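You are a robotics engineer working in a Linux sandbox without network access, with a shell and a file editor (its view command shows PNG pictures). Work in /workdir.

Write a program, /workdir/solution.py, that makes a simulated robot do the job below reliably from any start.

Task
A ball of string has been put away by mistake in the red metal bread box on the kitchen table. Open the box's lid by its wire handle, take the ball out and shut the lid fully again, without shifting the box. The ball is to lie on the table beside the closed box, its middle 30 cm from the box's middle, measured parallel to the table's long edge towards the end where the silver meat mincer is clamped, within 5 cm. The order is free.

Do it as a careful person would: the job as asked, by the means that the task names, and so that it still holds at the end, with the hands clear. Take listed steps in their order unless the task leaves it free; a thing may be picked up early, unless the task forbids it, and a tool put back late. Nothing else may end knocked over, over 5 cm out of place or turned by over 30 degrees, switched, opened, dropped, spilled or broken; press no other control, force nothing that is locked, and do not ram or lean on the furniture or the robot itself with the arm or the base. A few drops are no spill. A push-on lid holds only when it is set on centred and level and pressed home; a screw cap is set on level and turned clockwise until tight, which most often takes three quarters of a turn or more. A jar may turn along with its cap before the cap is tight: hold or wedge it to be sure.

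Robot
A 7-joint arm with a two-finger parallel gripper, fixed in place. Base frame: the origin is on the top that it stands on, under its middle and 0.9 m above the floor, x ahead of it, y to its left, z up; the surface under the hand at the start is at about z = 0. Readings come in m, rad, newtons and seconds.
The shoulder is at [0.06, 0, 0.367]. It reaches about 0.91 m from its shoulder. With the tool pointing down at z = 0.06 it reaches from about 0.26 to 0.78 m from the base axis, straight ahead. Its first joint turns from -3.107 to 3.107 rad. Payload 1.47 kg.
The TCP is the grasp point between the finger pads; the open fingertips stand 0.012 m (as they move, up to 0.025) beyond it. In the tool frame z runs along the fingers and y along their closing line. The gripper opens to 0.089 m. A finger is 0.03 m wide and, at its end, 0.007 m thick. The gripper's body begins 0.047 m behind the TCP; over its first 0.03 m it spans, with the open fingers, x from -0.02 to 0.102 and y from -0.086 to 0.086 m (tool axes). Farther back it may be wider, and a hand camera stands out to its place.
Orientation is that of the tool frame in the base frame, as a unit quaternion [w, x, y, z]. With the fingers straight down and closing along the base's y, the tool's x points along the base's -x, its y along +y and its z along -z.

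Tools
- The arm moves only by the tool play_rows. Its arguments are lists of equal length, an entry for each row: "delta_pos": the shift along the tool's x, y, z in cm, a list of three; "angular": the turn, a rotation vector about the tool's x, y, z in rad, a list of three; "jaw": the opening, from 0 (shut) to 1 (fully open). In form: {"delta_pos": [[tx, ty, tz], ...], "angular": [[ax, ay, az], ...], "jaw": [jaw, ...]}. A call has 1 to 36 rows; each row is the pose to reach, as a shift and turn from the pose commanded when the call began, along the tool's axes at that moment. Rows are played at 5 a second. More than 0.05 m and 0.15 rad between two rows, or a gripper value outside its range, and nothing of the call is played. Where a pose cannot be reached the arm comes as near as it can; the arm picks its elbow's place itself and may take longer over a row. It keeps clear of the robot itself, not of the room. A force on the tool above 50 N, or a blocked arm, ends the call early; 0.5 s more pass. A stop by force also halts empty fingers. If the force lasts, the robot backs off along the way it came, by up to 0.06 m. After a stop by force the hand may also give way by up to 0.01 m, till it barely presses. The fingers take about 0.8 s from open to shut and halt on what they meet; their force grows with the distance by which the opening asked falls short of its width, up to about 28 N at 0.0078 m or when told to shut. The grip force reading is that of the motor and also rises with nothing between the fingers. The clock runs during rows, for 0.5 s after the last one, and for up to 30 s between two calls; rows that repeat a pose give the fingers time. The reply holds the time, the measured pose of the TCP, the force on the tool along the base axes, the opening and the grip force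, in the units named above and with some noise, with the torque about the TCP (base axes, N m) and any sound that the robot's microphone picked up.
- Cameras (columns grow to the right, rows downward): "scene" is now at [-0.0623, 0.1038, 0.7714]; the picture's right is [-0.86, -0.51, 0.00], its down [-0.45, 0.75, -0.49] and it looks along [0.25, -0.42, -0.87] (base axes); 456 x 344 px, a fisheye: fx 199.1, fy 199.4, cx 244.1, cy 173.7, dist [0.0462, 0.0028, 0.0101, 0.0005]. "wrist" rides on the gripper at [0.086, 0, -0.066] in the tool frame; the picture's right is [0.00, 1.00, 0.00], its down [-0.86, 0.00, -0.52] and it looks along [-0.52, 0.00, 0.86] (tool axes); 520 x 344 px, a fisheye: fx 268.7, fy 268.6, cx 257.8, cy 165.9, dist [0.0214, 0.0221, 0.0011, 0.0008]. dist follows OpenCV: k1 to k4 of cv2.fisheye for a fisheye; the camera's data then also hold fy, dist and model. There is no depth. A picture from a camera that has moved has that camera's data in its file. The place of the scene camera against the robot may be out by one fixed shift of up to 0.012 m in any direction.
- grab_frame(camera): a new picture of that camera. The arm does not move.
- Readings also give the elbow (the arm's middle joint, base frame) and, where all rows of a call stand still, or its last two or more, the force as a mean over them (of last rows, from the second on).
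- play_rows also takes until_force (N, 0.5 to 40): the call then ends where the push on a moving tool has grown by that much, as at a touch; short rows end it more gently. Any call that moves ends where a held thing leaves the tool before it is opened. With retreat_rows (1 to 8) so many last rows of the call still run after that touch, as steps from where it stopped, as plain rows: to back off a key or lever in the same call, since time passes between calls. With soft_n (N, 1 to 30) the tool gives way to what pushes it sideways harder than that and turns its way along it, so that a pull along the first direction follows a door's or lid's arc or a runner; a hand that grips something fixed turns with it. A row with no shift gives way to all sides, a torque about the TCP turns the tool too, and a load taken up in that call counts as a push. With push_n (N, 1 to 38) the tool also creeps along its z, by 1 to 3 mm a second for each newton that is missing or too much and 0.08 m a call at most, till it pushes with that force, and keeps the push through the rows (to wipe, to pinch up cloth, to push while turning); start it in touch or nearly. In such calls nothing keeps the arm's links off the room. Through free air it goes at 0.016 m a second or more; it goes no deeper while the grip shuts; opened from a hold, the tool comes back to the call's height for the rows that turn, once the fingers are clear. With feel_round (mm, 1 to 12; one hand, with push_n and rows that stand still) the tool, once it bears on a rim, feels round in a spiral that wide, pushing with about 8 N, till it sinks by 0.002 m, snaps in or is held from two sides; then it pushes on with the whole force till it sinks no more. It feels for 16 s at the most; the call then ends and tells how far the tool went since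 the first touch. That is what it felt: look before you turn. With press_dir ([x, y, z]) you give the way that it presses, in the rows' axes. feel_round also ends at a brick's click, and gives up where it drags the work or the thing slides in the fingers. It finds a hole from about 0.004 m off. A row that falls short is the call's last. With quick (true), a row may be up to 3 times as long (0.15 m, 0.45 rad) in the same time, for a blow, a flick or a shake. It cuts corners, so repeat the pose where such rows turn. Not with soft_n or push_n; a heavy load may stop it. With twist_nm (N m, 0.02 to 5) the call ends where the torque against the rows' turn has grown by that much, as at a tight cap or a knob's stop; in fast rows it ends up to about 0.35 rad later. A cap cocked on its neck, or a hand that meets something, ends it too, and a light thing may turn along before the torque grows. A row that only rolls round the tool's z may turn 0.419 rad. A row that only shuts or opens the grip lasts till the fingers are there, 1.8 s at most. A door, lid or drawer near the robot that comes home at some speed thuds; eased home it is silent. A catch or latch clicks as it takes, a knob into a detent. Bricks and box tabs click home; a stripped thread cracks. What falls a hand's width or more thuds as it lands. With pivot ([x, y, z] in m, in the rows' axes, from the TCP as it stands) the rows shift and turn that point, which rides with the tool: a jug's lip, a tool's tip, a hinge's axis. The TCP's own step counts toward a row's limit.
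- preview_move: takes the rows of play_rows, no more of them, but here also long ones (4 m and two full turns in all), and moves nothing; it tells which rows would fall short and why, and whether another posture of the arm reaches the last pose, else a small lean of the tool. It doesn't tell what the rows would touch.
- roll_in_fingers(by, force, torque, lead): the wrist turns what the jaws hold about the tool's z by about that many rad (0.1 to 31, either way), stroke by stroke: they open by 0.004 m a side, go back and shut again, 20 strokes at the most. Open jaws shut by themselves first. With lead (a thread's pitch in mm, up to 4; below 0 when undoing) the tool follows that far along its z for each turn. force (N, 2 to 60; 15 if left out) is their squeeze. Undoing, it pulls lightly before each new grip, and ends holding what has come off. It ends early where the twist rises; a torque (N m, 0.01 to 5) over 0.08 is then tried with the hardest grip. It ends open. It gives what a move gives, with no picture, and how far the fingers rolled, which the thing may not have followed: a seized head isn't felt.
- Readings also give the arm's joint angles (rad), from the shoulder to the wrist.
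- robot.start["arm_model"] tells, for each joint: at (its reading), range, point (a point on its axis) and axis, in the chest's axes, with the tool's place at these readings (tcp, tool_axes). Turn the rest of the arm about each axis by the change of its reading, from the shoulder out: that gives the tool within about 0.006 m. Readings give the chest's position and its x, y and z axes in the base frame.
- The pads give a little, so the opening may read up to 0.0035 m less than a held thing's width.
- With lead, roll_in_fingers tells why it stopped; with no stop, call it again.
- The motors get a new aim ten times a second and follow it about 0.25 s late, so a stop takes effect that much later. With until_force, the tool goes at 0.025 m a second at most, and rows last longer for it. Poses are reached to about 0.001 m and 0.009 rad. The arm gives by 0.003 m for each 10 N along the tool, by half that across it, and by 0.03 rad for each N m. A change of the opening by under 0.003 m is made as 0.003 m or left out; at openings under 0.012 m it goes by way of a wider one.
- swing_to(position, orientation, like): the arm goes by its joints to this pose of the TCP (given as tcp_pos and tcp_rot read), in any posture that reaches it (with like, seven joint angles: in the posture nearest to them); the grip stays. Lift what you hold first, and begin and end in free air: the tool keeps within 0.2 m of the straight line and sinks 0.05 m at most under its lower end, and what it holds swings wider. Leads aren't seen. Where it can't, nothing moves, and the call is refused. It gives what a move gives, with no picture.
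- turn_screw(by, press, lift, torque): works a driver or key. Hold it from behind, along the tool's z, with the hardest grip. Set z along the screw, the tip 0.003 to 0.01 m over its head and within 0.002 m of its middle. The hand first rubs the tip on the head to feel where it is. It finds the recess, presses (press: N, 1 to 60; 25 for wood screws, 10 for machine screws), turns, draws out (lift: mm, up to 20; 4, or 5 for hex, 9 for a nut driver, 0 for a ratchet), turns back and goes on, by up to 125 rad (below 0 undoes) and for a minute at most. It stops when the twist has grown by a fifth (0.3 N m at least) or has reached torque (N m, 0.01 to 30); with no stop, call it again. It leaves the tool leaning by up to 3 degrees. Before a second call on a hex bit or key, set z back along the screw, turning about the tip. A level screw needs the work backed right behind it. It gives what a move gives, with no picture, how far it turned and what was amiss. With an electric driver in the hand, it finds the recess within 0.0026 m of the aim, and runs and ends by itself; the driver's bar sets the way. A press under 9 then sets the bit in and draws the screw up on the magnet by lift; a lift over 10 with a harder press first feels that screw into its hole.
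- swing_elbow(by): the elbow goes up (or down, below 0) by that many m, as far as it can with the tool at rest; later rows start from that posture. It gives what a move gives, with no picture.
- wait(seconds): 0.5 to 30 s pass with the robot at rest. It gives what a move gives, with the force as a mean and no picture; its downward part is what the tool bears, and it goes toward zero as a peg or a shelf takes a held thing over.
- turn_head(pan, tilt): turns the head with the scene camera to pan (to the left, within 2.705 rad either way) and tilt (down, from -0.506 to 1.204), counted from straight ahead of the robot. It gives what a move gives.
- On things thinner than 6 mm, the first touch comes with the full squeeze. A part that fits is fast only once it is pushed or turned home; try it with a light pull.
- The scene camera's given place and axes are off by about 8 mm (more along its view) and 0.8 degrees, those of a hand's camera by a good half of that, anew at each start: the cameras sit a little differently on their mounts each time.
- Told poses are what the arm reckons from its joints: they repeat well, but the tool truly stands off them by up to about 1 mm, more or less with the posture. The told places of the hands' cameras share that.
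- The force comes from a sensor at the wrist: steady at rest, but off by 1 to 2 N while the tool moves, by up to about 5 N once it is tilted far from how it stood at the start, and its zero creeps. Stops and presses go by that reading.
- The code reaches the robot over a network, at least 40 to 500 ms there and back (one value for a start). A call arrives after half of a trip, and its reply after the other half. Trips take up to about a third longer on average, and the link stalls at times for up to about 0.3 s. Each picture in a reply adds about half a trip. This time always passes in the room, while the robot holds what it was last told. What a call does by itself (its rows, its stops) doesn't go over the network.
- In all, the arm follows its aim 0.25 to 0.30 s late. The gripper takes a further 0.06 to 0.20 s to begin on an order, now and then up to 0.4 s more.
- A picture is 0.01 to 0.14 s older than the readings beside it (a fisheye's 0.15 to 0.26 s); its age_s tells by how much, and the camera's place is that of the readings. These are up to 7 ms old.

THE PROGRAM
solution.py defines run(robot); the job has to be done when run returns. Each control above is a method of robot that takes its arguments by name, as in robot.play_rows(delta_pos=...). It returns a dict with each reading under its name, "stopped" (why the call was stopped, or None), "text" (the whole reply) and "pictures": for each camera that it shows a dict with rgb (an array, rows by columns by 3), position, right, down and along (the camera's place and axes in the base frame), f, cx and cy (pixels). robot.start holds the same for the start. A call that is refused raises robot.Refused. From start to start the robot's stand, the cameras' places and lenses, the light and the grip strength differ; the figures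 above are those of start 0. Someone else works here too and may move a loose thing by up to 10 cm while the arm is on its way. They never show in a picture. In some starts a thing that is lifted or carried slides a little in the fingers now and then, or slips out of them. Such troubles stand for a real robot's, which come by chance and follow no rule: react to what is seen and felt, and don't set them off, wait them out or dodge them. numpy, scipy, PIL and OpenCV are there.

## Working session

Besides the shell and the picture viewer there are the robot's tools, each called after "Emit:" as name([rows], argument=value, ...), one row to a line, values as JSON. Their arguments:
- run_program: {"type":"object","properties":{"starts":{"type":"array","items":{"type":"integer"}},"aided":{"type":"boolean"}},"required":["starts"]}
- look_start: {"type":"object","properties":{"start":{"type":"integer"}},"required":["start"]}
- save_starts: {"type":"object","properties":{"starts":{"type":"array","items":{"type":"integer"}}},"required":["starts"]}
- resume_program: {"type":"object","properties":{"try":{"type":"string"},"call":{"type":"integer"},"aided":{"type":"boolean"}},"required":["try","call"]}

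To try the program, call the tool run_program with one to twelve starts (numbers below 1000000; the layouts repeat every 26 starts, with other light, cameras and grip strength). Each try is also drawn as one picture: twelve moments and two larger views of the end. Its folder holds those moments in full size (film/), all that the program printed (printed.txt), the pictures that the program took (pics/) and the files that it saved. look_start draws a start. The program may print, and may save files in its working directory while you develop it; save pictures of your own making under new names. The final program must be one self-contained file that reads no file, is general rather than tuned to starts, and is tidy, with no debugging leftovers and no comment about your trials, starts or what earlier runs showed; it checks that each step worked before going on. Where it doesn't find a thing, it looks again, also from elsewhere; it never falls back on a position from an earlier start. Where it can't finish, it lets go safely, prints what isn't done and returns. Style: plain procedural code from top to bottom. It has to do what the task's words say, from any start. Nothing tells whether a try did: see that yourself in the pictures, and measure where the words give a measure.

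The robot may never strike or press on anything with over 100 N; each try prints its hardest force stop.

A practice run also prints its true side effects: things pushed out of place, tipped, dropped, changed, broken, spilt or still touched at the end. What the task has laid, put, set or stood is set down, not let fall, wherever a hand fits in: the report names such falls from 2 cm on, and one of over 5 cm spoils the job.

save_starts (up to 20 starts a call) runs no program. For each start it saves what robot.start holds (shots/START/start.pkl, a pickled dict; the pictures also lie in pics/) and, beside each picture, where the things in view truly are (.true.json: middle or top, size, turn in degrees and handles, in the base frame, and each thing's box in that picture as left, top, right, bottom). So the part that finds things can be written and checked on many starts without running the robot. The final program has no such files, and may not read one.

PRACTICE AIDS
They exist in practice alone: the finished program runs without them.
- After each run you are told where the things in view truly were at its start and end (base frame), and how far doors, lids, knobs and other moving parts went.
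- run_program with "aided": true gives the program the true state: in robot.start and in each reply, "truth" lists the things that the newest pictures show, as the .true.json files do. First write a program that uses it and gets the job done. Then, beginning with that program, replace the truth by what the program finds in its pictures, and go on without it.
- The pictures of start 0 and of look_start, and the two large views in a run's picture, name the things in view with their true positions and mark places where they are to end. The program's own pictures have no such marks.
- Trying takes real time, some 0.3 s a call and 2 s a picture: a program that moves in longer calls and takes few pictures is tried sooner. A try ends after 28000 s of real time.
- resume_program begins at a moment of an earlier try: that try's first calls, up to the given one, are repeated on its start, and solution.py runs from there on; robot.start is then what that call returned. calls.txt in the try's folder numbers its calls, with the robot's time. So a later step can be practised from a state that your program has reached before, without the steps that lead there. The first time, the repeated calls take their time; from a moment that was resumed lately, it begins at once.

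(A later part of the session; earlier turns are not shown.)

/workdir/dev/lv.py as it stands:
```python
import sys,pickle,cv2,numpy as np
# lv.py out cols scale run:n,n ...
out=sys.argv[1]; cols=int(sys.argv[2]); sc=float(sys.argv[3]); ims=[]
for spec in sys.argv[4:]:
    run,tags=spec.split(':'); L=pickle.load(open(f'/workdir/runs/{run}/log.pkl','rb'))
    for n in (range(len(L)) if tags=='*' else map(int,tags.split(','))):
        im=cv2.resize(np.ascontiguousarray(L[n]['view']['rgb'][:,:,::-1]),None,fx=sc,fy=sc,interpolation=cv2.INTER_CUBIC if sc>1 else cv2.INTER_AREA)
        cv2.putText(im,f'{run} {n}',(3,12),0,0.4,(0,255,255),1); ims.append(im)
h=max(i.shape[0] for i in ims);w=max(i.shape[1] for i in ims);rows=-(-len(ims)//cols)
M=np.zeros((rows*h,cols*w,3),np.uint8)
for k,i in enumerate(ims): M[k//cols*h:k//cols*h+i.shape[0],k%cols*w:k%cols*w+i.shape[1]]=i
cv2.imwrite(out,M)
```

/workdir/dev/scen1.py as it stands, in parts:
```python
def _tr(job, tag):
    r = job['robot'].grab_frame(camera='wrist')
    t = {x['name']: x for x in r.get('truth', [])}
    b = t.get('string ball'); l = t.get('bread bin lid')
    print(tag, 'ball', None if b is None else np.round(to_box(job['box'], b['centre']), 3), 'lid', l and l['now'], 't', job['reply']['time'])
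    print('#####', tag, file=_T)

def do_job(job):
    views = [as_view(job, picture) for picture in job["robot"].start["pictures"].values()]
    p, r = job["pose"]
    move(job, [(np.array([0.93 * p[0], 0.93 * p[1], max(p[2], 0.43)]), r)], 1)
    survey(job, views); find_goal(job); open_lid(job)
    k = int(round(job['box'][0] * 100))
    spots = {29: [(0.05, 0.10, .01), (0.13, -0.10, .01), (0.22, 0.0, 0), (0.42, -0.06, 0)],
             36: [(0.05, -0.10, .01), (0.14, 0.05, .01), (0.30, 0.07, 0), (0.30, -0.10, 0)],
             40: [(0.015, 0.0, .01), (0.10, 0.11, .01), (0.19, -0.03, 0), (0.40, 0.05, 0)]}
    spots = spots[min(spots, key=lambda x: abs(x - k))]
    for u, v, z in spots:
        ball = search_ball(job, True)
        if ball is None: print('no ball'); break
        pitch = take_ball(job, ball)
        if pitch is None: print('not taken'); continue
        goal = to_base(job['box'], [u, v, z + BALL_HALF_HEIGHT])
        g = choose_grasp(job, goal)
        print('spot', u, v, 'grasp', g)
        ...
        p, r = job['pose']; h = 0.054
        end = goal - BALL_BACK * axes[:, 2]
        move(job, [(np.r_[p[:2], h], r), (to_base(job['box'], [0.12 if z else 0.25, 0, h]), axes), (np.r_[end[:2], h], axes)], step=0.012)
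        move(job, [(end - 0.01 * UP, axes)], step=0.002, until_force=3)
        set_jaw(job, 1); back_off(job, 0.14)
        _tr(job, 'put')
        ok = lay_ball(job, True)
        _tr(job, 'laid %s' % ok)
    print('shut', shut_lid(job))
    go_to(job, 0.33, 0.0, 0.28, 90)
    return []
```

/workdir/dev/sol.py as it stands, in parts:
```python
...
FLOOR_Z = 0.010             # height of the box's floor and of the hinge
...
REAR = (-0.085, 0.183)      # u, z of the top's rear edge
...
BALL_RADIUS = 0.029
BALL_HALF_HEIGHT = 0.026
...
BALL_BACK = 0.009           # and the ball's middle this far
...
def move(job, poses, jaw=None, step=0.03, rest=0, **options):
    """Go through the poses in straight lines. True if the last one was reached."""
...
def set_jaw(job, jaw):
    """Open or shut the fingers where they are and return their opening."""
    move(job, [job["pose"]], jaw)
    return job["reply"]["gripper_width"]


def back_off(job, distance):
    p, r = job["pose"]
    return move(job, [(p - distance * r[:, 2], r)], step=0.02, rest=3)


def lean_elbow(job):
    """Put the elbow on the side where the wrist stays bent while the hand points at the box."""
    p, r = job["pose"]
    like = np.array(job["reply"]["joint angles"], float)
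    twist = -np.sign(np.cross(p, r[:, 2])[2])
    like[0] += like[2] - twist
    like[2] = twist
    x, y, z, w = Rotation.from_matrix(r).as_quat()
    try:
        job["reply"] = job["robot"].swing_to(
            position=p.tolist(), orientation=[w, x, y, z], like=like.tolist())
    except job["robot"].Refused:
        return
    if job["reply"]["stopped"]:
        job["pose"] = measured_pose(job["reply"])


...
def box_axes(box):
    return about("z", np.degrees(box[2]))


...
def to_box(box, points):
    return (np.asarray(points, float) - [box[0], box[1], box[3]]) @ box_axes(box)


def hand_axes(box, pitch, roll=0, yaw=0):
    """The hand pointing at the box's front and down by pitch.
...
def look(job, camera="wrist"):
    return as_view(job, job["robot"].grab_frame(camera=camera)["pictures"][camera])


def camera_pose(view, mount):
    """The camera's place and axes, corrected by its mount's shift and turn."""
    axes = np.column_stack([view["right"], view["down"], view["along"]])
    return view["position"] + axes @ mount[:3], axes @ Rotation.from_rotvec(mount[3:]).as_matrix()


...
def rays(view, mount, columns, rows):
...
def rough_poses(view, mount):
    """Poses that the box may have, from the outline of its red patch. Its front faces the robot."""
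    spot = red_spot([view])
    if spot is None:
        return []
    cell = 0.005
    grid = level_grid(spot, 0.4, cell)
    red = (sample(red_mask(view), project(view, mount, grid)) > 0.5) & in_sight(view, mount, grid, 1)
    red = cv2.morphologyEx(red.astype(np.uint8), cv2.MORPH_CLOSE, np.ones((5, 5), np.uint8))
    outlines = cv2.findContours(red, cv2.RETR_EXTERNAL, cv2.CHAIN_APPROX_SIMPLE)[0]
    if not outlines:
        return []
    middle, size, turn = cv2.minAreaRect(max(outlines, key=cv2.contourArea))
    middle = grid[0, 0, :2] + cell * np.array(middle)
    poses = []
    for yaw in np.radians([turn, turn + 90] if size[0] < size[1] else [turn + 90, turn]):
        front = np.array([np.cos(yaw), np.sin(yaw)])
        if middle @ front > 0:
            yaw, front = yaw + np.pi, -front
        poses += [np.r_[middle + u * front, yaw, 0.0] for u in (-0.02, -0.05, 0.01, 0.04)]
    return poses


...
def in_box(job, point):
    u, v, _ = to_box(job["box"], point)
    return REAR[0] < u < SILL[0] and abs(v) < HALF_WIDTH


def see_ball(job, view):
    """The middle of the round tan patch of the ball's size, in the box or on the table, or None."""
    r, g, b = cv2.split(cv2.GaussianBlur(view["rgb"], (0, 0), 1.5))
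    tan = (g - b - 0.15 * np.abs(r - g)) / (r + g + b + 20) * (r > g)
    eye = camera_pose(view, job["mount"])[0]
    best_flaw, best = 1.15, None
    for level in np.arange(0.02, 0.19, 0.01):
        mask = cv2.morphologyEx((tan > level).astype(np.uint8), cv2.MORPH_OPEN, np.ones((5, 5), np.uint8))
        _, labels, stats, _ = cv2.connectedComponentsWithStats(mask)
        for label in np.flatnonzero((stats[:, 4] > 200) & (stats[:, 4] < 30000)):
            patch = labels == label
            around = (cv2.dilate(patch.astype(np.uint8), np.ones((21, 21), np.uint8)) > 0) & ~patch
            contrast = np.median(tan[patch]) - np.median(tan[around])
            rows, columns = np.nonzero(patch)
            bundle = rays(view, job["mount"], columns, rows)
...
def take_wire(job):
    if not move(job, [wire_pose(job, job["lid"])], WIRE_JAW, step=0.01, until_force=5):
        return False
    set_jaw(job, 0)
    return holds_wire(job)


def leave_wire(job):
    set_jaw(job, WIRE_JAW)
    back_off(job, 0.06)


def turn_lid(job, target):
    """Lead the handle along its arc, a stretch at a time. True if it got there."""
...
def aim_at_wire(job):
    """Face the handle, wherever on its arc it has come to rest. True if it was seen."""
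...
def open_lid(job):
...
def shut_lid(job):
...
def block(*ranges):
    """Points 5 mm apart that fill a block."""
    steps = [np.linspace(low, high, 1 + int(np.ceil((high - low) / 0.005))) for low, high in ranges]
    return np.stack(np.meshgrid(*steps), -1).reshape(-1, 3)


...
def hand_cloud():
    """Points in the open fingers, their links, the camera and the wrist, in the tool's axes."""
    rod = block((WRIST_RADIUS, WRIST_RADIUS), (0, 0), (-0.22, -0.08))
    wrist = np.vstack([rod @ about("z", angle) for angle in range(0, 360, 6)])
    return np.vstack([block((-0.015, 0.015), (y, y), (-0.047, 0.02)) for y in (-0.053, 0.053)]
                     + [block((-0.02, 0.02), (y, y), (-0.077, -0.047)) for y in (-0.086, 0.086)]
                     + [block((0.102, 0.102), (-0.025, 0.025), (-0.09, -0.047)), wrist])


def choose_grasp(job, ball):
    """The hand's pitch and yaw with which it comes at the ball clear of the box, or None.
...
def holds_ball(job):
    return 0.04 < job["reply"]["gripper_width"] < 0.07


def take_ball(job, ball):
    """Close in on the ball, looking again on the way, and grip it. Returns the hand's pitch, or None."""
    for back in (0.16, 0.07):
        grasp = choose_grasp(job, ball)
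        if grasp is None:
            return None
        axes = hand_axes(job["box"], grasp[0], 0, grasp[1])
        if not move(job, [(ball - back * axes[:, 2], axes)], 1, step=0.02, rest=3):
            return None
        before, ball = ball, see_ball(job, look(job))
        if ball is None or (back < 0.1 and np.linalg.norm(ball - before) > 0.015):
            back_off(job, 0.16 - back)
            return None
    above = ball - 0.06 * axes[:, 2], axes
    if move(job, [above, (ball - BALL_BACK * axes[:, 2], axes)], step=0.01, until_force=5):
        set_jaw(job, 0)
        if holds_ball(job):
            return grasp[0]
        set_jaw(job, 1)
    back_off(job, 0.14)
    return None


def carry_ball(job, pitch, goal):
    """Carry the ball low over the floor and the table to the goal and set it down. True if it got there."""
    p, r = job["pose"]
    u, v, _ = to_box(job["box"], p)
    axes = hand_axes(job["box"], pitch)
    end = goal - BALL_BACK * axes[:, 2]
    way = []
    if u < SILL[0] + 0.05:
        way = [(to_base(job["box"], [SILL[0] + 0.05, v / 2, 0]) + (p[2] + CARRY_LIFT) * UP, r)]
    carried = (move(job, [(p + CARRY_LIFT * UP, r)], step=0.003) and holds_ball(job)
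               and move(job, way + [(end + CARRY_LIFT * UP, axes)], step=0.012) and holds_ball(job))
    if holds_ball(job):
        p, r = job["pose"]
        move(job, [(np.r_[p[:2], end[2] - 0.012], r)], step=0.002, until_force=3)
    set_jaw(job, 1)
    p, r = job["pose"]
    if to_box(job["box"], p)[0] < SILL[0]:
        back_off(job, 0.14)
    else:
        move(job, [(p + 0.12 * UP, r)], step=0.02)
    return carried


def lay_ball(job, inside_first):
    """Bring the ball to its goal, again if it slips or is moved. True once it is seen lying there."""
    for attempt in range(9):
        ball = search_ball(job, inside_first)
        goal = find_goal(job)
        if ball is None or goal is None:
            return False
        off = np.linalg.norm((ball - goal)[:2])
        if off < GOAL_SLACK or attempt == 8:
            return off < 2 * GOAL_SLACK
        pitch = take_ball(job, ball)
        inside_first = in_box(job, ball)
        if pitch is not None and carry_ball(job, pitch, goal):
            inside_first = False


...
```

Emit:
run_program(starts=[0,21,16], aided=true)

```text
start 0: the program ran to its end; ended at 462 s after 211 calls; force stops 1, the hardest at 50 N; side effects: none; picture: runs/009_start0/film.png
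truly, at the start (base frame, m): bread bin lid middle [0.215, -0.569, 0.116], turned to -0.0 degrees (shut 0.0, open 78.0); kitchen table middle [-0.174, -0.205, -0.45], turned -135.0 degrees
truly, at the end (base frame, m): bread bin lid middle [0.208, -0.574, 0.116], turned to -0.0 degrees (shut 0.0, open 78.0); string ball middle [0.053, -0.407, 0.026], turned -149.0 degrees; kitchen table middle [-0.174, -0.205, -0.45], turned -135.0 degrees; samovar tap middle [-0.097, -0.479, 0.178], turned to 0.0 degrees (shut 0.0, open 90.0); electric samovar middle [-0.165, -0.547, 0.15], turned 135.0 degrees; samovar switch middle [-0.126, -0.637, 0.042], turned to -12.0 degrees (shut -12.0, open 12.0); bread bin middle [0.257, -0.619, 0.093], turned -133.0 degrees; coffee mill crank middle [-0.29, -0.276, 0.181], turned to -0.0 degrees (shut 0.0, open 360.0); coffee bean glass middle [-0.17, -0.198, 0.053], turned -135.0 degrees; coffee mill middle [-0.254, -0.311, 0.075], turned 135.0 degrees; lighter trigger middle [-0.345, -0.418, 0.38], slid to -0.0 (shut 0.0, open 0.007); coffee mill drawer middle [-0.249, -0.306, 0.026], slid to -0.0 (shut 0.0, open 0.082); piezo gas lighter middle [-0.379, -0.411, 0.38], turned 135.0 degrees
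truly, parts that move: bread bin lid turns from 0 (shut) to 78 (open) degrees: -0 at the start, -0 to 78 on the way, -0 at the end; samovar tap turns from 0 (shut) to 90 (open) degrees: 0 at the start, 0 to 0 on the way, 0 at the end; samovar switch turns from -12 (shut) to 12 (open) degrees: -12 at the start, -12 to -12 on the way, -12 at the end; coffee mill drawer slides from 0 (shut) to 82 (open) mm: -0 at the start, -0 to -0 on the way, -0 at the end; coffee mill crank turns from 0 (shut) to 360 (open) degrees: -0 at the start, -0 to -0 on the way, -0 at the end; lighter trigger slides from 0 (shut) to 7 (open) mm: -0 at the start, -0 to -0 on the way, -0 at the end; nutcracker lever turns from 0 (shut) to 66 (open) degrees: 0.2 at the start, 0.2 to 0.2 on the way, 0.2 at the end
spot 0.05 0.1 grasp (52, -30)
put ball [0.05  0.1   0.036] lid 77.3 t 80.2
laid True ball [ 0.347 -0.007  0.026] lid 78.0 t 202.1
spot 0.13 -0.1 grasp (52, 15)
put ball [ 0.128 -0.1    0.036] lid 78.0 t 238.7
laid True ball [ 0.346 -0.01   0.026] lid 78.0 t 271.3
spot 0.22 0.0 grasp (58, 0)
put ball [0.219 0.001 0.026] lid 78.0 t 306.1
laid True ball [ 0.342 -0.01   0.026] lid 78.0 t 340.8
spot 0.42 -0.06 grasp (58, 15)
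put ball [ 0.418 -0.061  0.026] lid 78.0 t 377.9
laid True ball [ 0.341 -0.009  0.026] lid 78.0 t 414.2
shut True
Done: the ball lies at its place and the lid is shut.

start 21: the program ran to its end; ended at 408 s after 199 calls; force stops 0; side effects: none; picture: runs/009_start21/film.png
truly, at the start (base frame, m): bread bin lid middle [0.286, -0.569, 0.116], turned to -0.0 degrees (shut 0.0, open 78.0); kitchen table middle [-0.104, -0.205, -0.45], turned -135.0 degrees; samovar lid middle [-0.12, -0.573, 0.319], turned 135.0 degrees; samovar tap middle [-0.027, -0.479, 0.178], turned to 0.0 degrees (shut 0.0, open 90.0); piezo gas lighter middle [-0.308, -0.411, 0.38], turned 135.0 degrees; electric samovar middle [-0.095, -0.547, 0.15], turned 135.0 degrees; coffee mill crank middle [-0.219, -0.276, 0.181], turned to -0.0 degrees (shut 0.0, open 360.0); coffee mill middle [-0.184, -0.311, 0.075], turned 135.0 degrees; electric samovar plug middle [-0.097, -0.818, 0.12], turned 135.0 degrees; coffee bean glass middle [-0.099, -0.198, 0.053], turned -135.0 degrees; yellow wrapped sweet middle [-0.314, -0.45, 0.011], turned -137.0 degrees; nutcracker lever middle [-0.287, -0.174, 0.163], turned to 0.2 degrees (shut 0.0, open 66.0); flour canister middle [-0.307, -0.481, 0.735], turned 140.0 degrees
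truly, at the end (base frame, m): bread bin lid middle [0.286, -0.569, 0.116], turned to -0.0 degrees (shut 0.0, open 78.0); string ball middle [0.124, -0.403, 0.026], turned -150.0 degrees; kitchen table middle [-0.104, -0.205, -0.45], turned -135.0 degrees; samovar tap middle [-0.027, -0.48, 0.178], turned to 0.0 degrees (shut 0.0, open 90.0); samovar lid middle [-0.12, -0.573, 0.319], turned 135.0 degrees; electric samovar middle [-0.095, -0.548, 0.15], turned 135.0 degrees; samovar switch middle [-0.056, -0.637, 0.042], turned to -12.0 degrees (shut -12.0, open 12.0); bread bin middle [0.333, -0.616, 0.093], turned -135.0 degrees; coffee bean glass middle [-0.099, -0.198, 0.053], turned -135.0 degrees; coffee mill middle [-0.184, -0.311, 0.075], turned 135.0 degrees; coffee mill drawer middle [-0.178, -0.306, 0.026], slid to -0.0 (shut 0.0, open 0.082); piezo gas lighter middle [-0.308, -0.411, 0.38], turned 135.0 degrees
truly, parts that move: bread bin lid turns from 0 (shut) to 78 (open) degrees: -0 at the start, -0 to 77 on the way, -0 at the end; samovar tap turns from 0 (shut) to 90 (open) degrees: 0 at the start, 0 to 0 on the way, 0 at the end; coffee mill crank turns from 0 (shut) to 360 (open) degrees: -0 at the start, -0 to -0 on the way, -0 at the end; nutcracker lever turns from 0 (shut) to 66 (open) degrees: 0.2 at the start, 0.2 to 0.2 on the way, 0.2 at the end; samovar switch turns from -12 (shut) to 12 (open) degrees: -12 at the start, -12 to -12 on the way, -12 at the end; coffee mill drawer slides from 0 (shut) to 82 (open) mm: -0 at the start, -0 to -0 on the way, -0 at the end
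spot 0.05 -0.1 grasp (52, 30)
put ball [ 0.053 -0.099  0.036] lid 77.0 t 75.7
laid True ball [ 0.343 -0.004  0.026] lid 77.0 t 107.7
spot 0.14 0.05 grasp (58, 0)
put ball [0.136 0.051 0.036] lid 77.0 t 141.6
laid True ball [ 0.345 -0.003  0.026] lid 77.0 t 172.3
spot 0.3 0.07 grasp (58, -30)
put ball [0.295 0.073 0.026] lid 77.0 t 205.4
laid False ball [0.295 0.073 0.026] lid 77.0 t 298.6
spot 0.3 -0.1 grasp (58, 30)
put ball [ 0.295 -0.104  0.026] lid 77.0 t 331.5
laid True ball [ 0.343 -0.003  0.026] lid 77.0 t 363.6
shut True
Done: the ball lies at its place and the lid is shut.

start 16: the program ran to its end; ended at 346 s after 167 calls; force stops 0; side effects: none; picture: runs/009_start16/film.png
truly, at the start (base frame, m): bread bin lid middle [0.322, -0.604, 0.116], turned to -0.0 degrees (shut 0.0, open 78.0); kitchen table middle [-0.068, -0.241, -0.45], turned -135.0 degrees; samovar lid middle [-0.085, -0.608, 0.319], turned 135.0 degrees; samovar tap middle [0.009, -0.515, 0.178], turned to 0.0 degrees (shut 0.0, open 90.0); piezo gas lighter middle [-0.273, -0.446, 0.38], turned 135.0 degrees; lighter trigger middle [-0.239, -0.453, 0.38], slid to -0.0 (shut 0.0, open 0.007); electric samovar middle [-0.059, -0.583, 0.15], turned 135.0 degrees; coffee mill crank middle [-0.184, -0.311, 0.181], turned to -0.0 degrees (shut 0.0, open 360.0); coffee mill middle [-0.148, -0.347, 0.075], turned 135.0 degrees
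truly, at the end (base frame, m): bread bin lid middle [0.317, -0.607, 0.116], turned to -0.0 degrees (shut 0.0, open 78.0); kitchen table middle [-0.068, -0.241, -0.45], turned -135.0 degrees; samovar tap middle [0.009, -0.515, 0.178], turned to 0.0 degrees (shut 0.0, open 90.0); samovar lid middle [-0.085, -0.608, 0.319], turned 135.0 degrees; electric samovar middle [-0.059, -0.583, 0.15], turned 135.0 degrees; samovar switch middle [-0.02, -0.672, 0.042], turned to -12.0 degrees (shut -12.0, open 12.0); bread bin middle [0.364, -0.653, 0.093], turned -134.0 degrees; coffee mill crank middle [-0.184, -0.311, 0.181], turned to -0.0 degrees (shut 0.0, open 360.0); coffee bean glass middle [-0.064, -0.233, 0.053], turned -135.0 degrees; coffee mill middle [-0.148, -0.347, 0.075], turned 135.0 degrees; coffee mill drawer middle [-0.143, -0.341, 0.026], slid to -0.0 (shut 0.0, open 0.082); lighter trigger middle [-0.239, -0.453, 0.38], slid to -0.0 (shut 0.0, open 0.007); piezo gas lighter middle [-0.273, -0.446, 0.38], turned 135.0 degrees
truly, parts that move: bread bin lid turns from 0 (shut) to 78 (open) degrees: -0 at the start, -0 to 77.5 on the way, -0 at the end; samovar tap turns from 0 (shut) to 90 (open) degrees: 0 at the start, 0 to 0 on the way, 0 at the end; lighter trigger slides from 0 (shut) to 7 (open) mm: -0 at the start, -0 to -0 on the way, -0 at the end; coffee mill crank turns from 0 (shut) to 360 (open) degrees: -0 at the start, -0 to -0 on the way, -0 at the end; samovar switch turns from -12 (shut) to 12 (open) degrees: -12 at the start, -12 to -12 on the way, -12 at the end; coffee mill drawer slides from 0 (shut) to 82 (open) mm: -0 at the start, -0 to -0 on the way, -0 at the end; nutcracker lever turns from 0 (shut) to 66 (open) degrees: 0.2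 at the start, 0.2 to 0.2 on the way, 0.2 at the end
spot 0.015 0.0 grasp (52, 0)
put ball [ 0.011 -0.001  0.036] lid 76.9 t 77.5
laid True ball [0.342 0.    0.026] lid 77.0 t 110.8
spot 0.1 0.11 grasp (58, 0)
put ball [0.084 0.11  0.036] lid 77.3 t 144.9
laid False ball [0.085 0.106 0.036] lid 77.4 t 268.4
not taken
not taken
shut True
Done: the ball lies at its place and the lid is shut.
```

```bash
cd /workdir && f() { grep -v "fit_box\|find_goal\|look \[\|look_inside\|search_ball" | sed -E 's/ +/ /g; s/ lid [0-9.-]+ cpu.*//; s/\{.*\}//; s/the force on the tool changed.*/TOUCH/' | cut -c1-190; }; echo == 0; awk '/##### put/{n++} n==1' runs/009_start0/trace.txt | f | head -60; echo == 21; awk '/##### put/{n++} n==3' runs/009_start21/trace.txt | f | head -20; echo == 16; awk '/##### put/{n++} n==2' runs/009_start16/trace.txt | f | head -24
```

```text
== 0
##### put
lay_ball [True]
 move True t 83.8 uvz [ 0.181 -0.002 0.26 ] F [-0.3, 0.1, 0.0] w 0.0884 q [-0.39 0.28 -1.06 2.12 0.6 0.74 2.1 ] 
 see_ball [view8] -> [ 0.1869 -0.6851 0.0364]
 take_ball [[ 0.1869 -0.6851 0.0364]]
 choose_grasp [[ 0.1869 -0.6851 0.0364]] -> [52,-30]
 move True t 87.8 uvz [0.134 0.051 0.162] F [-0.1, 0.5, 0.5] w 0.0884 q [-0.72 0.6 -0.62 2.02 1.92 0.23 1.48] 
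 see_ball [view9] -> [ 0.1873 -0.6887 0.0364]
 choose_grasp [[ 0.1873 -0.6887 0.0364]] -> [55,0]
 move True t 91.3 uvz [0.086 0.103 0.094] F [0.4, 0.8, 0.8] w 0.0884 q [-1. 0.92 -0.59 1.67 1.61 0.7 1.31] 
 see_ball [view10] -> [ 0.1897 -0.6882 0.0364]
 move False t 93.6 uvz [0.085 0.103 0.093] F [0.3, 0.5, 0.4] w 0.0884 q [-1. 0.92 -0.59 1.67 1.62 0.69 1.3 ] stopped in row 2: TOUCH
 move True t 96.8 uvz [0.167 0.103 0.207] F [0.0, 0.4, 0.8] w 0.0884 q [-0.92 0.53 -0.75 1.97 1.37 0.76 1.35] 
 take_ball -> None
 move True t 99.2 uvz [0.181 0.003 0.261] F [-0.2, 0.2, 0.5] w 0.0884 q [-0.42 0.3 -1.06 2.09 0.63 0.79 2.06] 
 see_ball [view11] -> [ 0.1857 -0.6852 0.0364]
 take_ball [[ 0.1857 -0.6852 0.0364]]
 choose_grasp [[ 0.1857 -0.6852 0.0364]] -> [52,-30]
 move True t 103.3 uvz [0.136 0.054 0.163] F [-0.1, 0.4, 0.8] w 0.0884 q [-0.72 0.61 -0.64 2.03 1.87 0.26 1.52] 
 see_ball [view12] -> [ 0.1868 -0.6896 0.0364]
 choose_grasp [[ 0.1868 -0.6896 0.0364]] -> [58,0]
 move True t 106.7 uvz [0.083 0.104 0.096] F [1.2, 3.9, 3.8] w 0.0888 q [-0.98 0.94 -0.62 1.63 1.51 0.72 1.42] 
 see_ball [view13] -> [ 0.187 -0.688 0.0364]
 move False t 108.9 uvz [0.083 0.104 0.095] F [1.7, 2.4, 2.4] w 0.0884 q [-0.98 0.94 -0.62 1.63 1.51 0.73 1.42] stopped in row 1: TOUCH
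 move True t 111.9 uvz [0.157 0.107 0.214] F [-0.1, 0.2, 0.7] w 0.0884 q [-0.9 0.57 -0.8 1.9 1.27 0.81 1.47] 
 take_ball -> None
 move True t 114.3 uvz [0.181 0.004 0.26 ] F [0.0, -0.1, 0.4] w 0.0884 q [-0.36 0.34 -1.13 2.09 0.68 0.81 2.03] 
 see_ball [view14] -> [ 0.1854 -0.687 0.0364]
 take_ball [[ 0.1854 -0.687 0.0364]]
 choose_grasp [[ 0.1854 -0.687 0.0364]] -> [63,0]
 move True t 118.6 uvz [0.121 0.106 0.178] F [-0.2, 0.2, 0.5] w 0.0884 q [-0.92 0.73 -0.74 1.76 1.23 0.8 1.59] 
 see_ball [view15] -> [ 0.1873 -0.6873 0.0364]
 choose_grasp [[ 0.1873 -0.6873 0.0364]] -> [52,0]
 move True t 122.1 uvz [0.09 0.104 0.091] F [-0.2, -0.1, 0.8] w 0.0884 q [-1.08 0.9 -0.52 1.68 1.66 0.71 1.22] 
 see_ball [view16] -> [ 0.1858 -0.6861 0.0364]
 move False t 124.2 uvz [0.089 0.104 0.091] F [0.2, 0.3, 0.4] w 0.0884 q [-1.08 0.9 -0.52 1.68 1.66 0.7 1.22] stopped in row 1: TOUCH
 move True t 127.2 uvz [0.176 0.105 0.201] F [-0.1, -0.1, 0.7] w 0.0884 q [-1.02 0.51 -0.67 2. 1.42 0.76 1.26] 
 take_ball -> None
 move True t 129.9 uvz [ 0.18 -0. 0.261] F [-0.2, 0.4, 0.4] w 0.0884 q [-0.48 0.26 -0.97 2.11 0.55 0.74 2.13] 
 see_ball [view17] -> [ 0.1849 -0.6871 0.0361]
 take_ball [[ 0.1849 -0.6871 0.0361]]
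 choose_grasp [[ 0.1849 -0.6871 0.0361]] -> [52,-30]
 move True t 133.8 uvz [0.138 0.051 0.163] F [-0.3, 0.5, 0.8] w 0.0884 q [-0.81 0.58 -0.53 2.01 1.85 0.22 1.47] 
 see_ball [view18] -> [ 0.1859 -0.6916 0.0361]
 choose_grasp [[ 0.1859 -0.6916 0.0361]] -> [63,0]
 move True t 137.5 uvz [0.08 0.102 0.101] F [0.3, 6.7, 5.3] w 0.0888 q [-1.03 0.93 -0.55 1.57 1.28 0.67 1.59] 
 see_ball [view19] -> [ 0.1871 -0.6897 0.0361]
 move False t 139.8 uvz [0.079 0.102 0.1 ] F [0.8, 4.0, 2.1] w 0.0884 q [-1.03 0.93 -0.55 1.57 1.28 0.67 1.59] stopped in row 2: TOUCH
 move True t 143.0 uvz [0.143 0.103 0.225] F [-0.5, 0.1, 0.5] w 0.0884 q [-0.94 0.58 -0.72 1.81 1.06 0.8 1.65] 
 take_ball -> None
 move True t 145.4 uvz [0.182 0.005 0.261] F [-0.7, -0.2, 0.5] w 0.0884 q [-0.54 0.29 -0.95 2.06 0.6 0.79 2.05] 
 see_ball [view20] -> [ 0.1845 -0.6889 0.0361]
 take_ball [[ 0.1845 -0.6889 0.0361]]
 choose_grasp [[ 0.1845 -0.6889 0.0361]] -> [52,-30]
 move True t 149.3 uvz [0.137 0.055 0.162] F [0.0, 0.5, 1.0] w 0.0884 q [-0.82 0.59 -0.55 2.01 1.8 0.26 1.52] 
 see_ball [view21] -> [ 0.1859 -0.6938 0.0361]
 choose_grasp [[ 0.1859 -0.6938 0.0361]] -> [58,0]
 move False t 152.3 uvz [0.086 0.103 0.098] F [-0.3, 0.3, 0.7] w 0.0884 q [-1.05 0.92 -0.54 1.61 1.44 0.69 1.44] stopped in row 7: the force on the tool passed its limit at 50 N (the reading
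 take_ball -> None
 move True t 155.5 uvz [0.18 0. 0.26] F [-0.3, 0.2, 0.5] w 0.0884 q [-0.45 0.31 -1.03 2.08 0.64 0.79 2.05] 
== 21
##### put
lay_ball [True]
 move True t 209.0 uvz [0.182 0.001 0.26 ] F [0.8, -0.1, 0.2] w 0.0887 q [ 0.99 -0.3 -2.23 2.09 -0.18 0.64 2.77] 
 see_ball [view24] -> None
 move True t 212.4 uvz [ 0.331 -0. 0.28 ] F [0.2, 0.2, 0.3] w 0.0887 q [ 0.81 0.18 -2.24 2.3 0.18 0.96 2.39] 
 see_ball [view25] -> [ 0.1008 -0.4925 0.0257]
 take_ball [[ 0.1008 -0.4925 0.0257]]
 choose_grasp [[ 0.1008 -0.4925 0.0257]] -> [58,-30]
 move True t 216.1 uvz [0.371 0.034 0.162] F [0.5, -0.3, 0.1] w 0.0887 q [ 1.1 -0.1 -2.53 2.51 2.31 0.02 0.7 ] 
 see_ball [view26] -> None
 move True t 218.4 uvz [0.37 0.034 0.162] F [0.3, -0.1, -0.2] w 0.0887 q [ 1.1 -0.1 -2.53 2.51 2.31 0.02 0.7 ] 
 take_ball -> None
 move True t 221.4 uvz [0.332 0.001 0.28 ] F [0.1, 0.3, -0.1] w 0.0887 q [ 0.49 0.32 -1.96 2.3 0.36 0.99 2.25] 
 see_ball [view27] -> [ 0.1006 -0.4929 0.0257]
 take_ball [[ 0.1006 -0.4929 0.0257]]
 choose_grasp [[ 0.1006 -0.4929 0.0257]] -> [58,-30]
 move True t 225.2 uvz [0.371 0.035 0.161] F [0.4, 0.1, -0.3] w 0.0887 q [ 1.01 -0.12 -2.44 2.5 2.35 0. 0.64] 
 see_ball [view28] -> None
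 move True t 227.5 uvz [0.371 0.035 0.161] F [0.4, 0.3, -0.3] w 0.0887 q [ 1.01 -0.12 -2.44 2.5 2.35 0. 0.64] 
 take_ball -> None
== 16
##### put
lay_ball [True]
 move True t 148.1 uvz [0.181 0.001 0.261] F [-0.2, 0.4, 0.4] w 0.0885 q [ 1.52 -0.35 -2.73 1.9 -0.03 0.68 2.71] 
 see_ball [view16] -> [ 0.2609 -0.7017 0.0358]
 take_ball [[ 0.2609 -0.7017 0.0358]]
 choose_grasp [[ 0.2609 -0.7017 0.0358]] -> [58,0]
 move True t 152.0 uvz [0.171 0.107 0.172] F [-0.1, 0.2, 0.3] w 0.0885 q [ 1.22 -0.7 -2.57 1.87 0.09 0.24 2.29] 
 see_ball [view17] -> [ 0.262 -0.702 0.0358]
 choose_grasp [[ 0.262 -0.702 0.0358]] -> [58,0]
 move True t 155.1 uvz [0.122 0.106 0.096] F [0.1, 0.1, 0.6] w 0.0885 q [ 1.4 -0.95 -2.68 1.64 0.05 0.18 2.32] 
 see_ball [view18] -> [ 0.2618 -0.7018 0.0358]
 move False t 157.6 uvz [0.115 0.106 0.085] F [0.2, 0.3, 0.4] w 0.0885 q [ 1.42 -0.99 -2.7 1.6 0.05 0.18 2.33] stopped in row 3: TOUCH
 move True t 160.8 uvz [0.19 0.106 0.204] F [0.1, 0.1, 0.2] w 0.0885 q [ 1.14 -0.59 -2.52 1.94 0.14 0.28 2.26] 
 take_ball -> None
 move True t 163.4 uvz [0.181 0.001 0.261] F [0.0, 0.0, 0.4] w 0.0885 q [ 1.47 -0.37 -2.68 1.88 -0.06 0.69 2.71] 
 see_ball [view19] -> [ 0.2611 -0.7013 0.0358]
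 take_ball [[ 0.2611 -0.7013 0.0358]]
 choose_grasp [[ 0.2611 -0.7013 0.0358]] -> [58,0]
 move True t 167.0 uvz [0.172 0.107 0.171] F [0.3, 0.3, 0.4] w 0.0885 q [ 1.19 -0.7 -2.54 1.87 0.04 0.24 2.33] 
 see_ball [view20] -> [ 0.2625 -0.7019 0.0358]
 choose_grasp [[ 0.2625 -0.7019 0.0358]] -> [58,0]
 move True t 170.1 uvz [0.123 0.106 0.095] F [0.1, 0.1, 0.3] w 0.0885 q [ 1.38 -0.96 -2.66 1.64 -0. 0.18 2.36] 
 see_ball [view21] -> [ 0.261 -0.7011 0.0358]
 move False t 172.6 uvz [0.117 0.106 0.084] F [0.3, 0.0, 0.3] w 0.0885 q [ 1.4 -1. -2.68 1.61 -0. 0.17 2.36] stopped in row 3: TOUCH
```

```bash
cd /workdir/dev && python lv.py /tmp/m1.png 3 1 009_start21:25,26 009_start0:9,10 009_start16:17,18
```

```text
(no output)
```

View /tmp/m1.png

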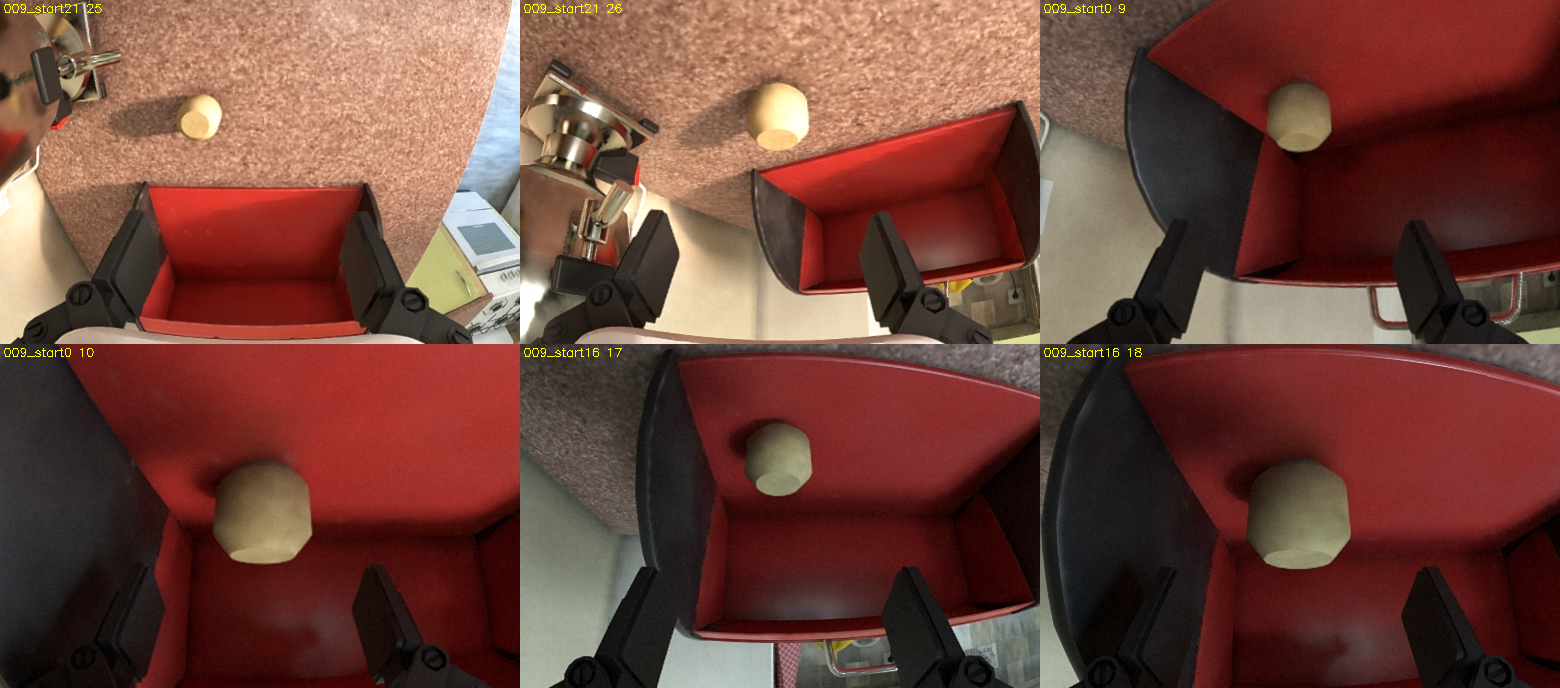

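```bash
cd /workdir/dev && cat > t5.py <<'E'
import pickle,glob,sys,numpy as np,cv2,sol,re
from multiprocessing import Pool
from sol import *
np.set_printoptions(precision=3,suppress=True,linewidth=200)
def tone(view,k):
    r, g, b = cv2.split(cv2.GaussianBlur(view["rgb"], (0, 0), 1.5))
    if k=='old': return (g - b - 0.15 * np.abs(r - g)) / (r + g + b + 20) * (r > g)
    return np.maximum((g - b - k * np.abs(r - g)) / (r + g + b + 20), -0.02) * (r > 0.95*g)
def cands(job,view,k):
    tan=tone(view,k)
    eye = camera_pose(view, job["mount"])[0]; out=[]
    for level in np.arange(0.0, 0.19, 0.01):
        mask = cv2.morphologyEx((tan > level).astype(np.uint8), cv2.MORPH_OPEN, np.ones((5, 5), np.uint8))
        _, labels, stats, _ = cv2.connectedComponentsWithStats(mask)
        for label in np.flatnonzero((stats[:, 4] > 200) & (stats[:, 4] < 30000)):
            patch=labels==label
            rows, columns = np.nonzero(patch)
            bundle = rays(view, job["mount"], columns, rows)
            ray = bundle.mean(0)
            if ray[2] > -0.2: continue
            ray /= np.linalg.norm(ray)
            for ground in (FLOOR_Z, 0.0):
                distance = (job["box"][3] + ground + BALL_HALF_HEIGHT - eye[2]) / ray[2]
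                if in_box(job, eye + distance * ray): break
            narrow, wide = 2 * np.sqrt(np.linalg.eigvalsh(np.cov(bundle.T))[1:].clip(1e-12))
            radius = np.sqrt(narrow * wide)
            stray = np.mean(np.linalg.norm(bundle - ray, axis=1) > 1.1 * radius)
            flaw = np.linalg.norm([np.log(radius * distance / BALL_RADIUS) / 0.2, np.log(wide / narrow) / 0.3, stray / 0.06])
            u,v,_=to_box(job['box'],eye+distance*ray)
            if flaw<2.5 and REAR[0]<u<.6 and abs(v)<.24:
                ring=(cv2.dilate(patch.astype(np.uint8),np.ones((21,21),np.uint8))>0)&~patch
                c=max(np.median(tan[patch])-np.median(tan[ring]),1e-3)
                out.append((np.hypot(flaw,.03/c),c,level,radius*distance,wide/narrow,stray,u,v))
    return np.array(out).reshape(-1,8)
SP=[(.035,0),(.345,0),(.05,.1),(.128,-.1),(.219,0),(.418,-.061),(.053,-.099),(.136,.051),(.295,.073),(.295,-.104),(.011,0),(.084,.108)]
def work(a):
    rn,k=a;T=[];F=[]
    L=pickle.load(open(rn+'/log.pkl','rb'))
    for n,e in enumerate(L):
        if not any(s in e['stack'] for s in('search_ball','take_ball')): continue
        v=dict(e['view'],rgb=e['view']['rgb'].astype(np.float32));c=cands(e['job'],v,k)
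        sp=np.array(SP if '009' in rn else SP[:2])
        d=np.linalg.norm(c[:,None,6:8]-sp,axis=2);true=d.min(1)<.025
        tag=[n,int(rn.split('start')[1]),int(rn.split('/')[-1][:3])]
        if true.any():
            i=np.flatnonzero(true)[np.argmin(c[true][:,0])];j=d[i].argmin()
            T.append(np.r_[c[i],np.nan if j==1 else d[i,j],tag])
        F+=[np.r_[x,tag] for x in c[~true]]
    return T,F
if __name__=='__main__':
  with Pool(4) as P:
    for k in('old',.3,.45,.6,.8):
        R=P.map(work,[(rn,k) for rn in sorted(glob.glob('/workdir/runs/00[789]_*'))])
        T=np.array(sum([r[0] for r in R],[]));F=np.array(sum([r[1] for r in R],[]))
        print(k,len(T),'flaw',np.percentile(T[:,0],[50,90,99,100]),'err mm',np.nanpercentile(T[:,8],[50,90,100])*1e3,'level',np.percentile(T[:,2],[0,50,100]),'worst',T[np.argmax(T[:,0])])
        print('    false',np.sort(F[:,0])[:6],F[np.argmin(F[:,0])])
E
nproc; python t5.py
```

```text
2
old 224 flaw [0.358 0.996 1.35  2.086] err mm [2.435 5.414 9.911] level [0.02 0.06 0.1 ] worst [ 2.086  0.067  0.08   0.024  1.542  0.062  0.209  0.003  0.01  41.     0.     9.   ]
    false [1.224 1.307 1.708 1.775 1.954 1.999] [ 1.224  0.053  0.08   0.027  1.345  0.02   0.023  0.103 16.     0.     9.   ]
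0.3 225 flaw [ 0.416  0.813  1.073 14.032] err mm [ 2.565  6.17  12.666] level [0.01 0.05 0.08] worst [14.032  0.002  0.01   0.019  1.236  0.005  0.213  0.011  0.013 37.     0.     9.   ]
    false [1.365 1.497 1.797 1.841 1.845 1.879] [ 1.365  0.067  0.07   0.027  1.396  0.031  0.019  0.102 16.     0.     9.   ]
0.45 225 flaw [0.432 0.699 0.865 2.352] err mm [ 2.359  6.149 10.187] level [0.   0.03 0.07] worst [ 2.352  0.043  0.02   0.02   1.382  0.055  0.333 -0.013    nan 17.    21.     8.   ]
    false [1.122 1.177 1.36  1.381 1.411 1.569] [ 1.122  0.085  0.05   0.027  1.319  0.02   0.01  -0.     7.     8.     7.   ]
0.6 225 flaw [0.461 0.595 0.708 2.194] err mm [ 2.452  6.313 10.507] level [0.   0.02 0.06] worst [ 2.194  0.086  0.01   0.026  1.624  0.08   0.209  0.001  0.011 41.     0.     9.   ]
    false [0.964 1.142 1.173 1.329 1.41  1.445] [ 0.964  0.084  0.04   0.027  1.283  0.007  0.024  0.101 16.     0.     9.   ]
0.8 225 flaw [0.52  0.812 1.159 2.441] err mm [ 3.101 10.588 24.202] level [0.   0.   0.05] worst [ 2.441  0.067  0.     0.02   1.392  0.055  0.334 -0.012    nan 17.    21.     8.   ]
    false [0.9   1.202 1.284 1.314 1.319 1.325] [ 0.9    0.089  0.04   0.027  1.26   0.009 -0.015 -0.002 10.    16.     9.   ]
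```

```bash
cd /workdir/dev && python - <<'E'
s=open('sol.py').read()
def rep(a,b):
    global s
    assert s.count(a)==1,(a,s.count(a))
    s=s.replace(a,b)
rep('tan = (g - b - 0.15 * np.abs(r - g)) / (r + g + b + 20) * (r > g)','tan = np.maximum((g - b - 0.6 * np.abs(r - g)) / (r + g + b + 20), -0.02) * (r > 0.95 * g)')
rep('np.arange(0.02, 0.19, 0.01)','np.arange(0, 0.12, 0.005)')
rep('best_flaw, best = 1.15, None','best_flaw, best = 1.1, None')
rep('''    return np.vstack([block((-0.015, 0.015), (y, y), (-0.047, 0.02)) for y in (-0.053, 0.053)]
                     + [block((-0.02, 0.02), (y, y), (-0.077, -0.047)) for y in (-0.086, 0.086)]
                     + [block((0.102, 0.102), (-0.025, 0.025), (-0.09, -0.047)), wrist])
''','''    fingers = [block((-0.015, 0.015), y, (-0.047, 0.02)) for y in ((-0.06, -0.045), (0.045, 0.06))]
    body = block((-0.02, 0.02), (-0.086, 0.086), (-0.077, -0.047))
    camera = block((0.102, 0.102), (-0.025, 0.025), (-0.09, -0.047))
    return np.vstack([*fingers, body, camera, wrist])
''')
rep('''    twist = -np.sign(np.cross(p, r[:, 2])[2])
''','''    twist = np.sign(np.cross(p, box_axes(job["box"])[:, 0])[2])
''')
a=s.index('def take_ball'); b=s.index('def carry_ball')
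s=s[:a]+'''def take_ball(job, ball):
    """Close in on the ball, looking again on the way, and grip it. Returns the hand's pitch, or None."""
    lean_elbow(job)
    for _ in range(2):
        grasp = choose_grasp(job, ball)
        if grasp is None:
            return None
        axes = hand_axes(job["box"], grasp[0], 0, grasp[1])
        if not move(job, [(ball - 0.16 * axes[:, 2], axes)], 1, step=0.02, rest=3):
            return None
        ball = see_ball(job, look(job))
        if ball is None:
            return None
        if choose_grasp(job, ball) == grasp:
            break
    if move(job, [(ball - 0.07 * axes[:, 2], axes)], step=0.01, rest=3, until_force=5):
        before, ball = ball, see_ball(job, look(job))
        if ball is not None and np.linalg.norm(ball - before) < 0.015:
            way = [(ball - back * axes[:, 2], axes) for back in (0.06, BALL_BACK)]
            if move(job, way, step=0.01, until_force=5):
                set_jaw(job, 0)
                if holds_ball(job):
                    return grasp[0]
                set_jaw(job, 1)
    back_off(job, 0.16 - np.linalg.norm(job["pose"][0] - (before if ball is None else ball)))
    return None


'''+s[b:]
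rep('''    back_off(job, 0.16 - np.linalg.norm(job["pose"][0] - (before if ball is None else ball)))
''','''    move(job, [clear], step=0.02)
''')
rep('''        if choose_grasp(job, ball) == grasp:
            break
''','''        if choose_grasp(job, ball) == grasp:
            break
    clear = job["pose"]
''')
rep('''    for attempt in range(9):''','''    for attempt in range(7):''')
rep('attempt == 8','attempt == 6')
open('sol.py','w').write(s)
E
python - <<'E'
s=open('/workdir/dev/scen1.py').read()
a=s.index("    spots = {"); b=s.index("    spots = spots[")
s=s[:a]+'''    spots = {29: [(0.05, 0.10, .01)],
             36: [(0.30, 0.07, 0)],
             40: [(0.09, 0.11, .01), (0.19, -0.03, 0), (0.40, 0.05, 0)]}
'''+s[b:]
a=s.index("    print('shut', shut_lid")
s=s[:a]+'''    kk = min((29, 36, 40), key=lambda x: abs(x - k))
    if kk != 40:
        for left, believed in ((45, 77), (22, 77)) if kk == 29 else ((4, 77), (60, 20)):
            aim_at_wire(job); take_wire(job); turn_lid(job, left); leave_wire(job)
            _tr(job, 'left at %d' % left)
            job['lid'] = believed
            ok = shut_lid(job); _tr(job, 'shut %s' % ok)
            job['lid'] = 0.0; job['box'] = job['box'] + np.r_[box_axes(job['box'])[:2, :2] @ ([0.03, 0.08] if left > 30 else [0.08, -0.03]), 0.1, 0]
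            ok = open_lid(job); _tr(job, 'stale open %s' % ok)
        job['box'] = job['box'] + np.r_[box_axes(job['box'])[:2, :2] @ ([0.03, -0.09] if kk == 29 else [0.09, 0.0]), -0.15, 0]
'''+s[a:]
s=s.replace("    return []","    _tr(job, 'end')\n    return []")
open('/workdir/dev/scen1.py','w').write(s)
E
cat sol.py wrap.py scen1.py > ../solution.py
```

```text
(no output)
```

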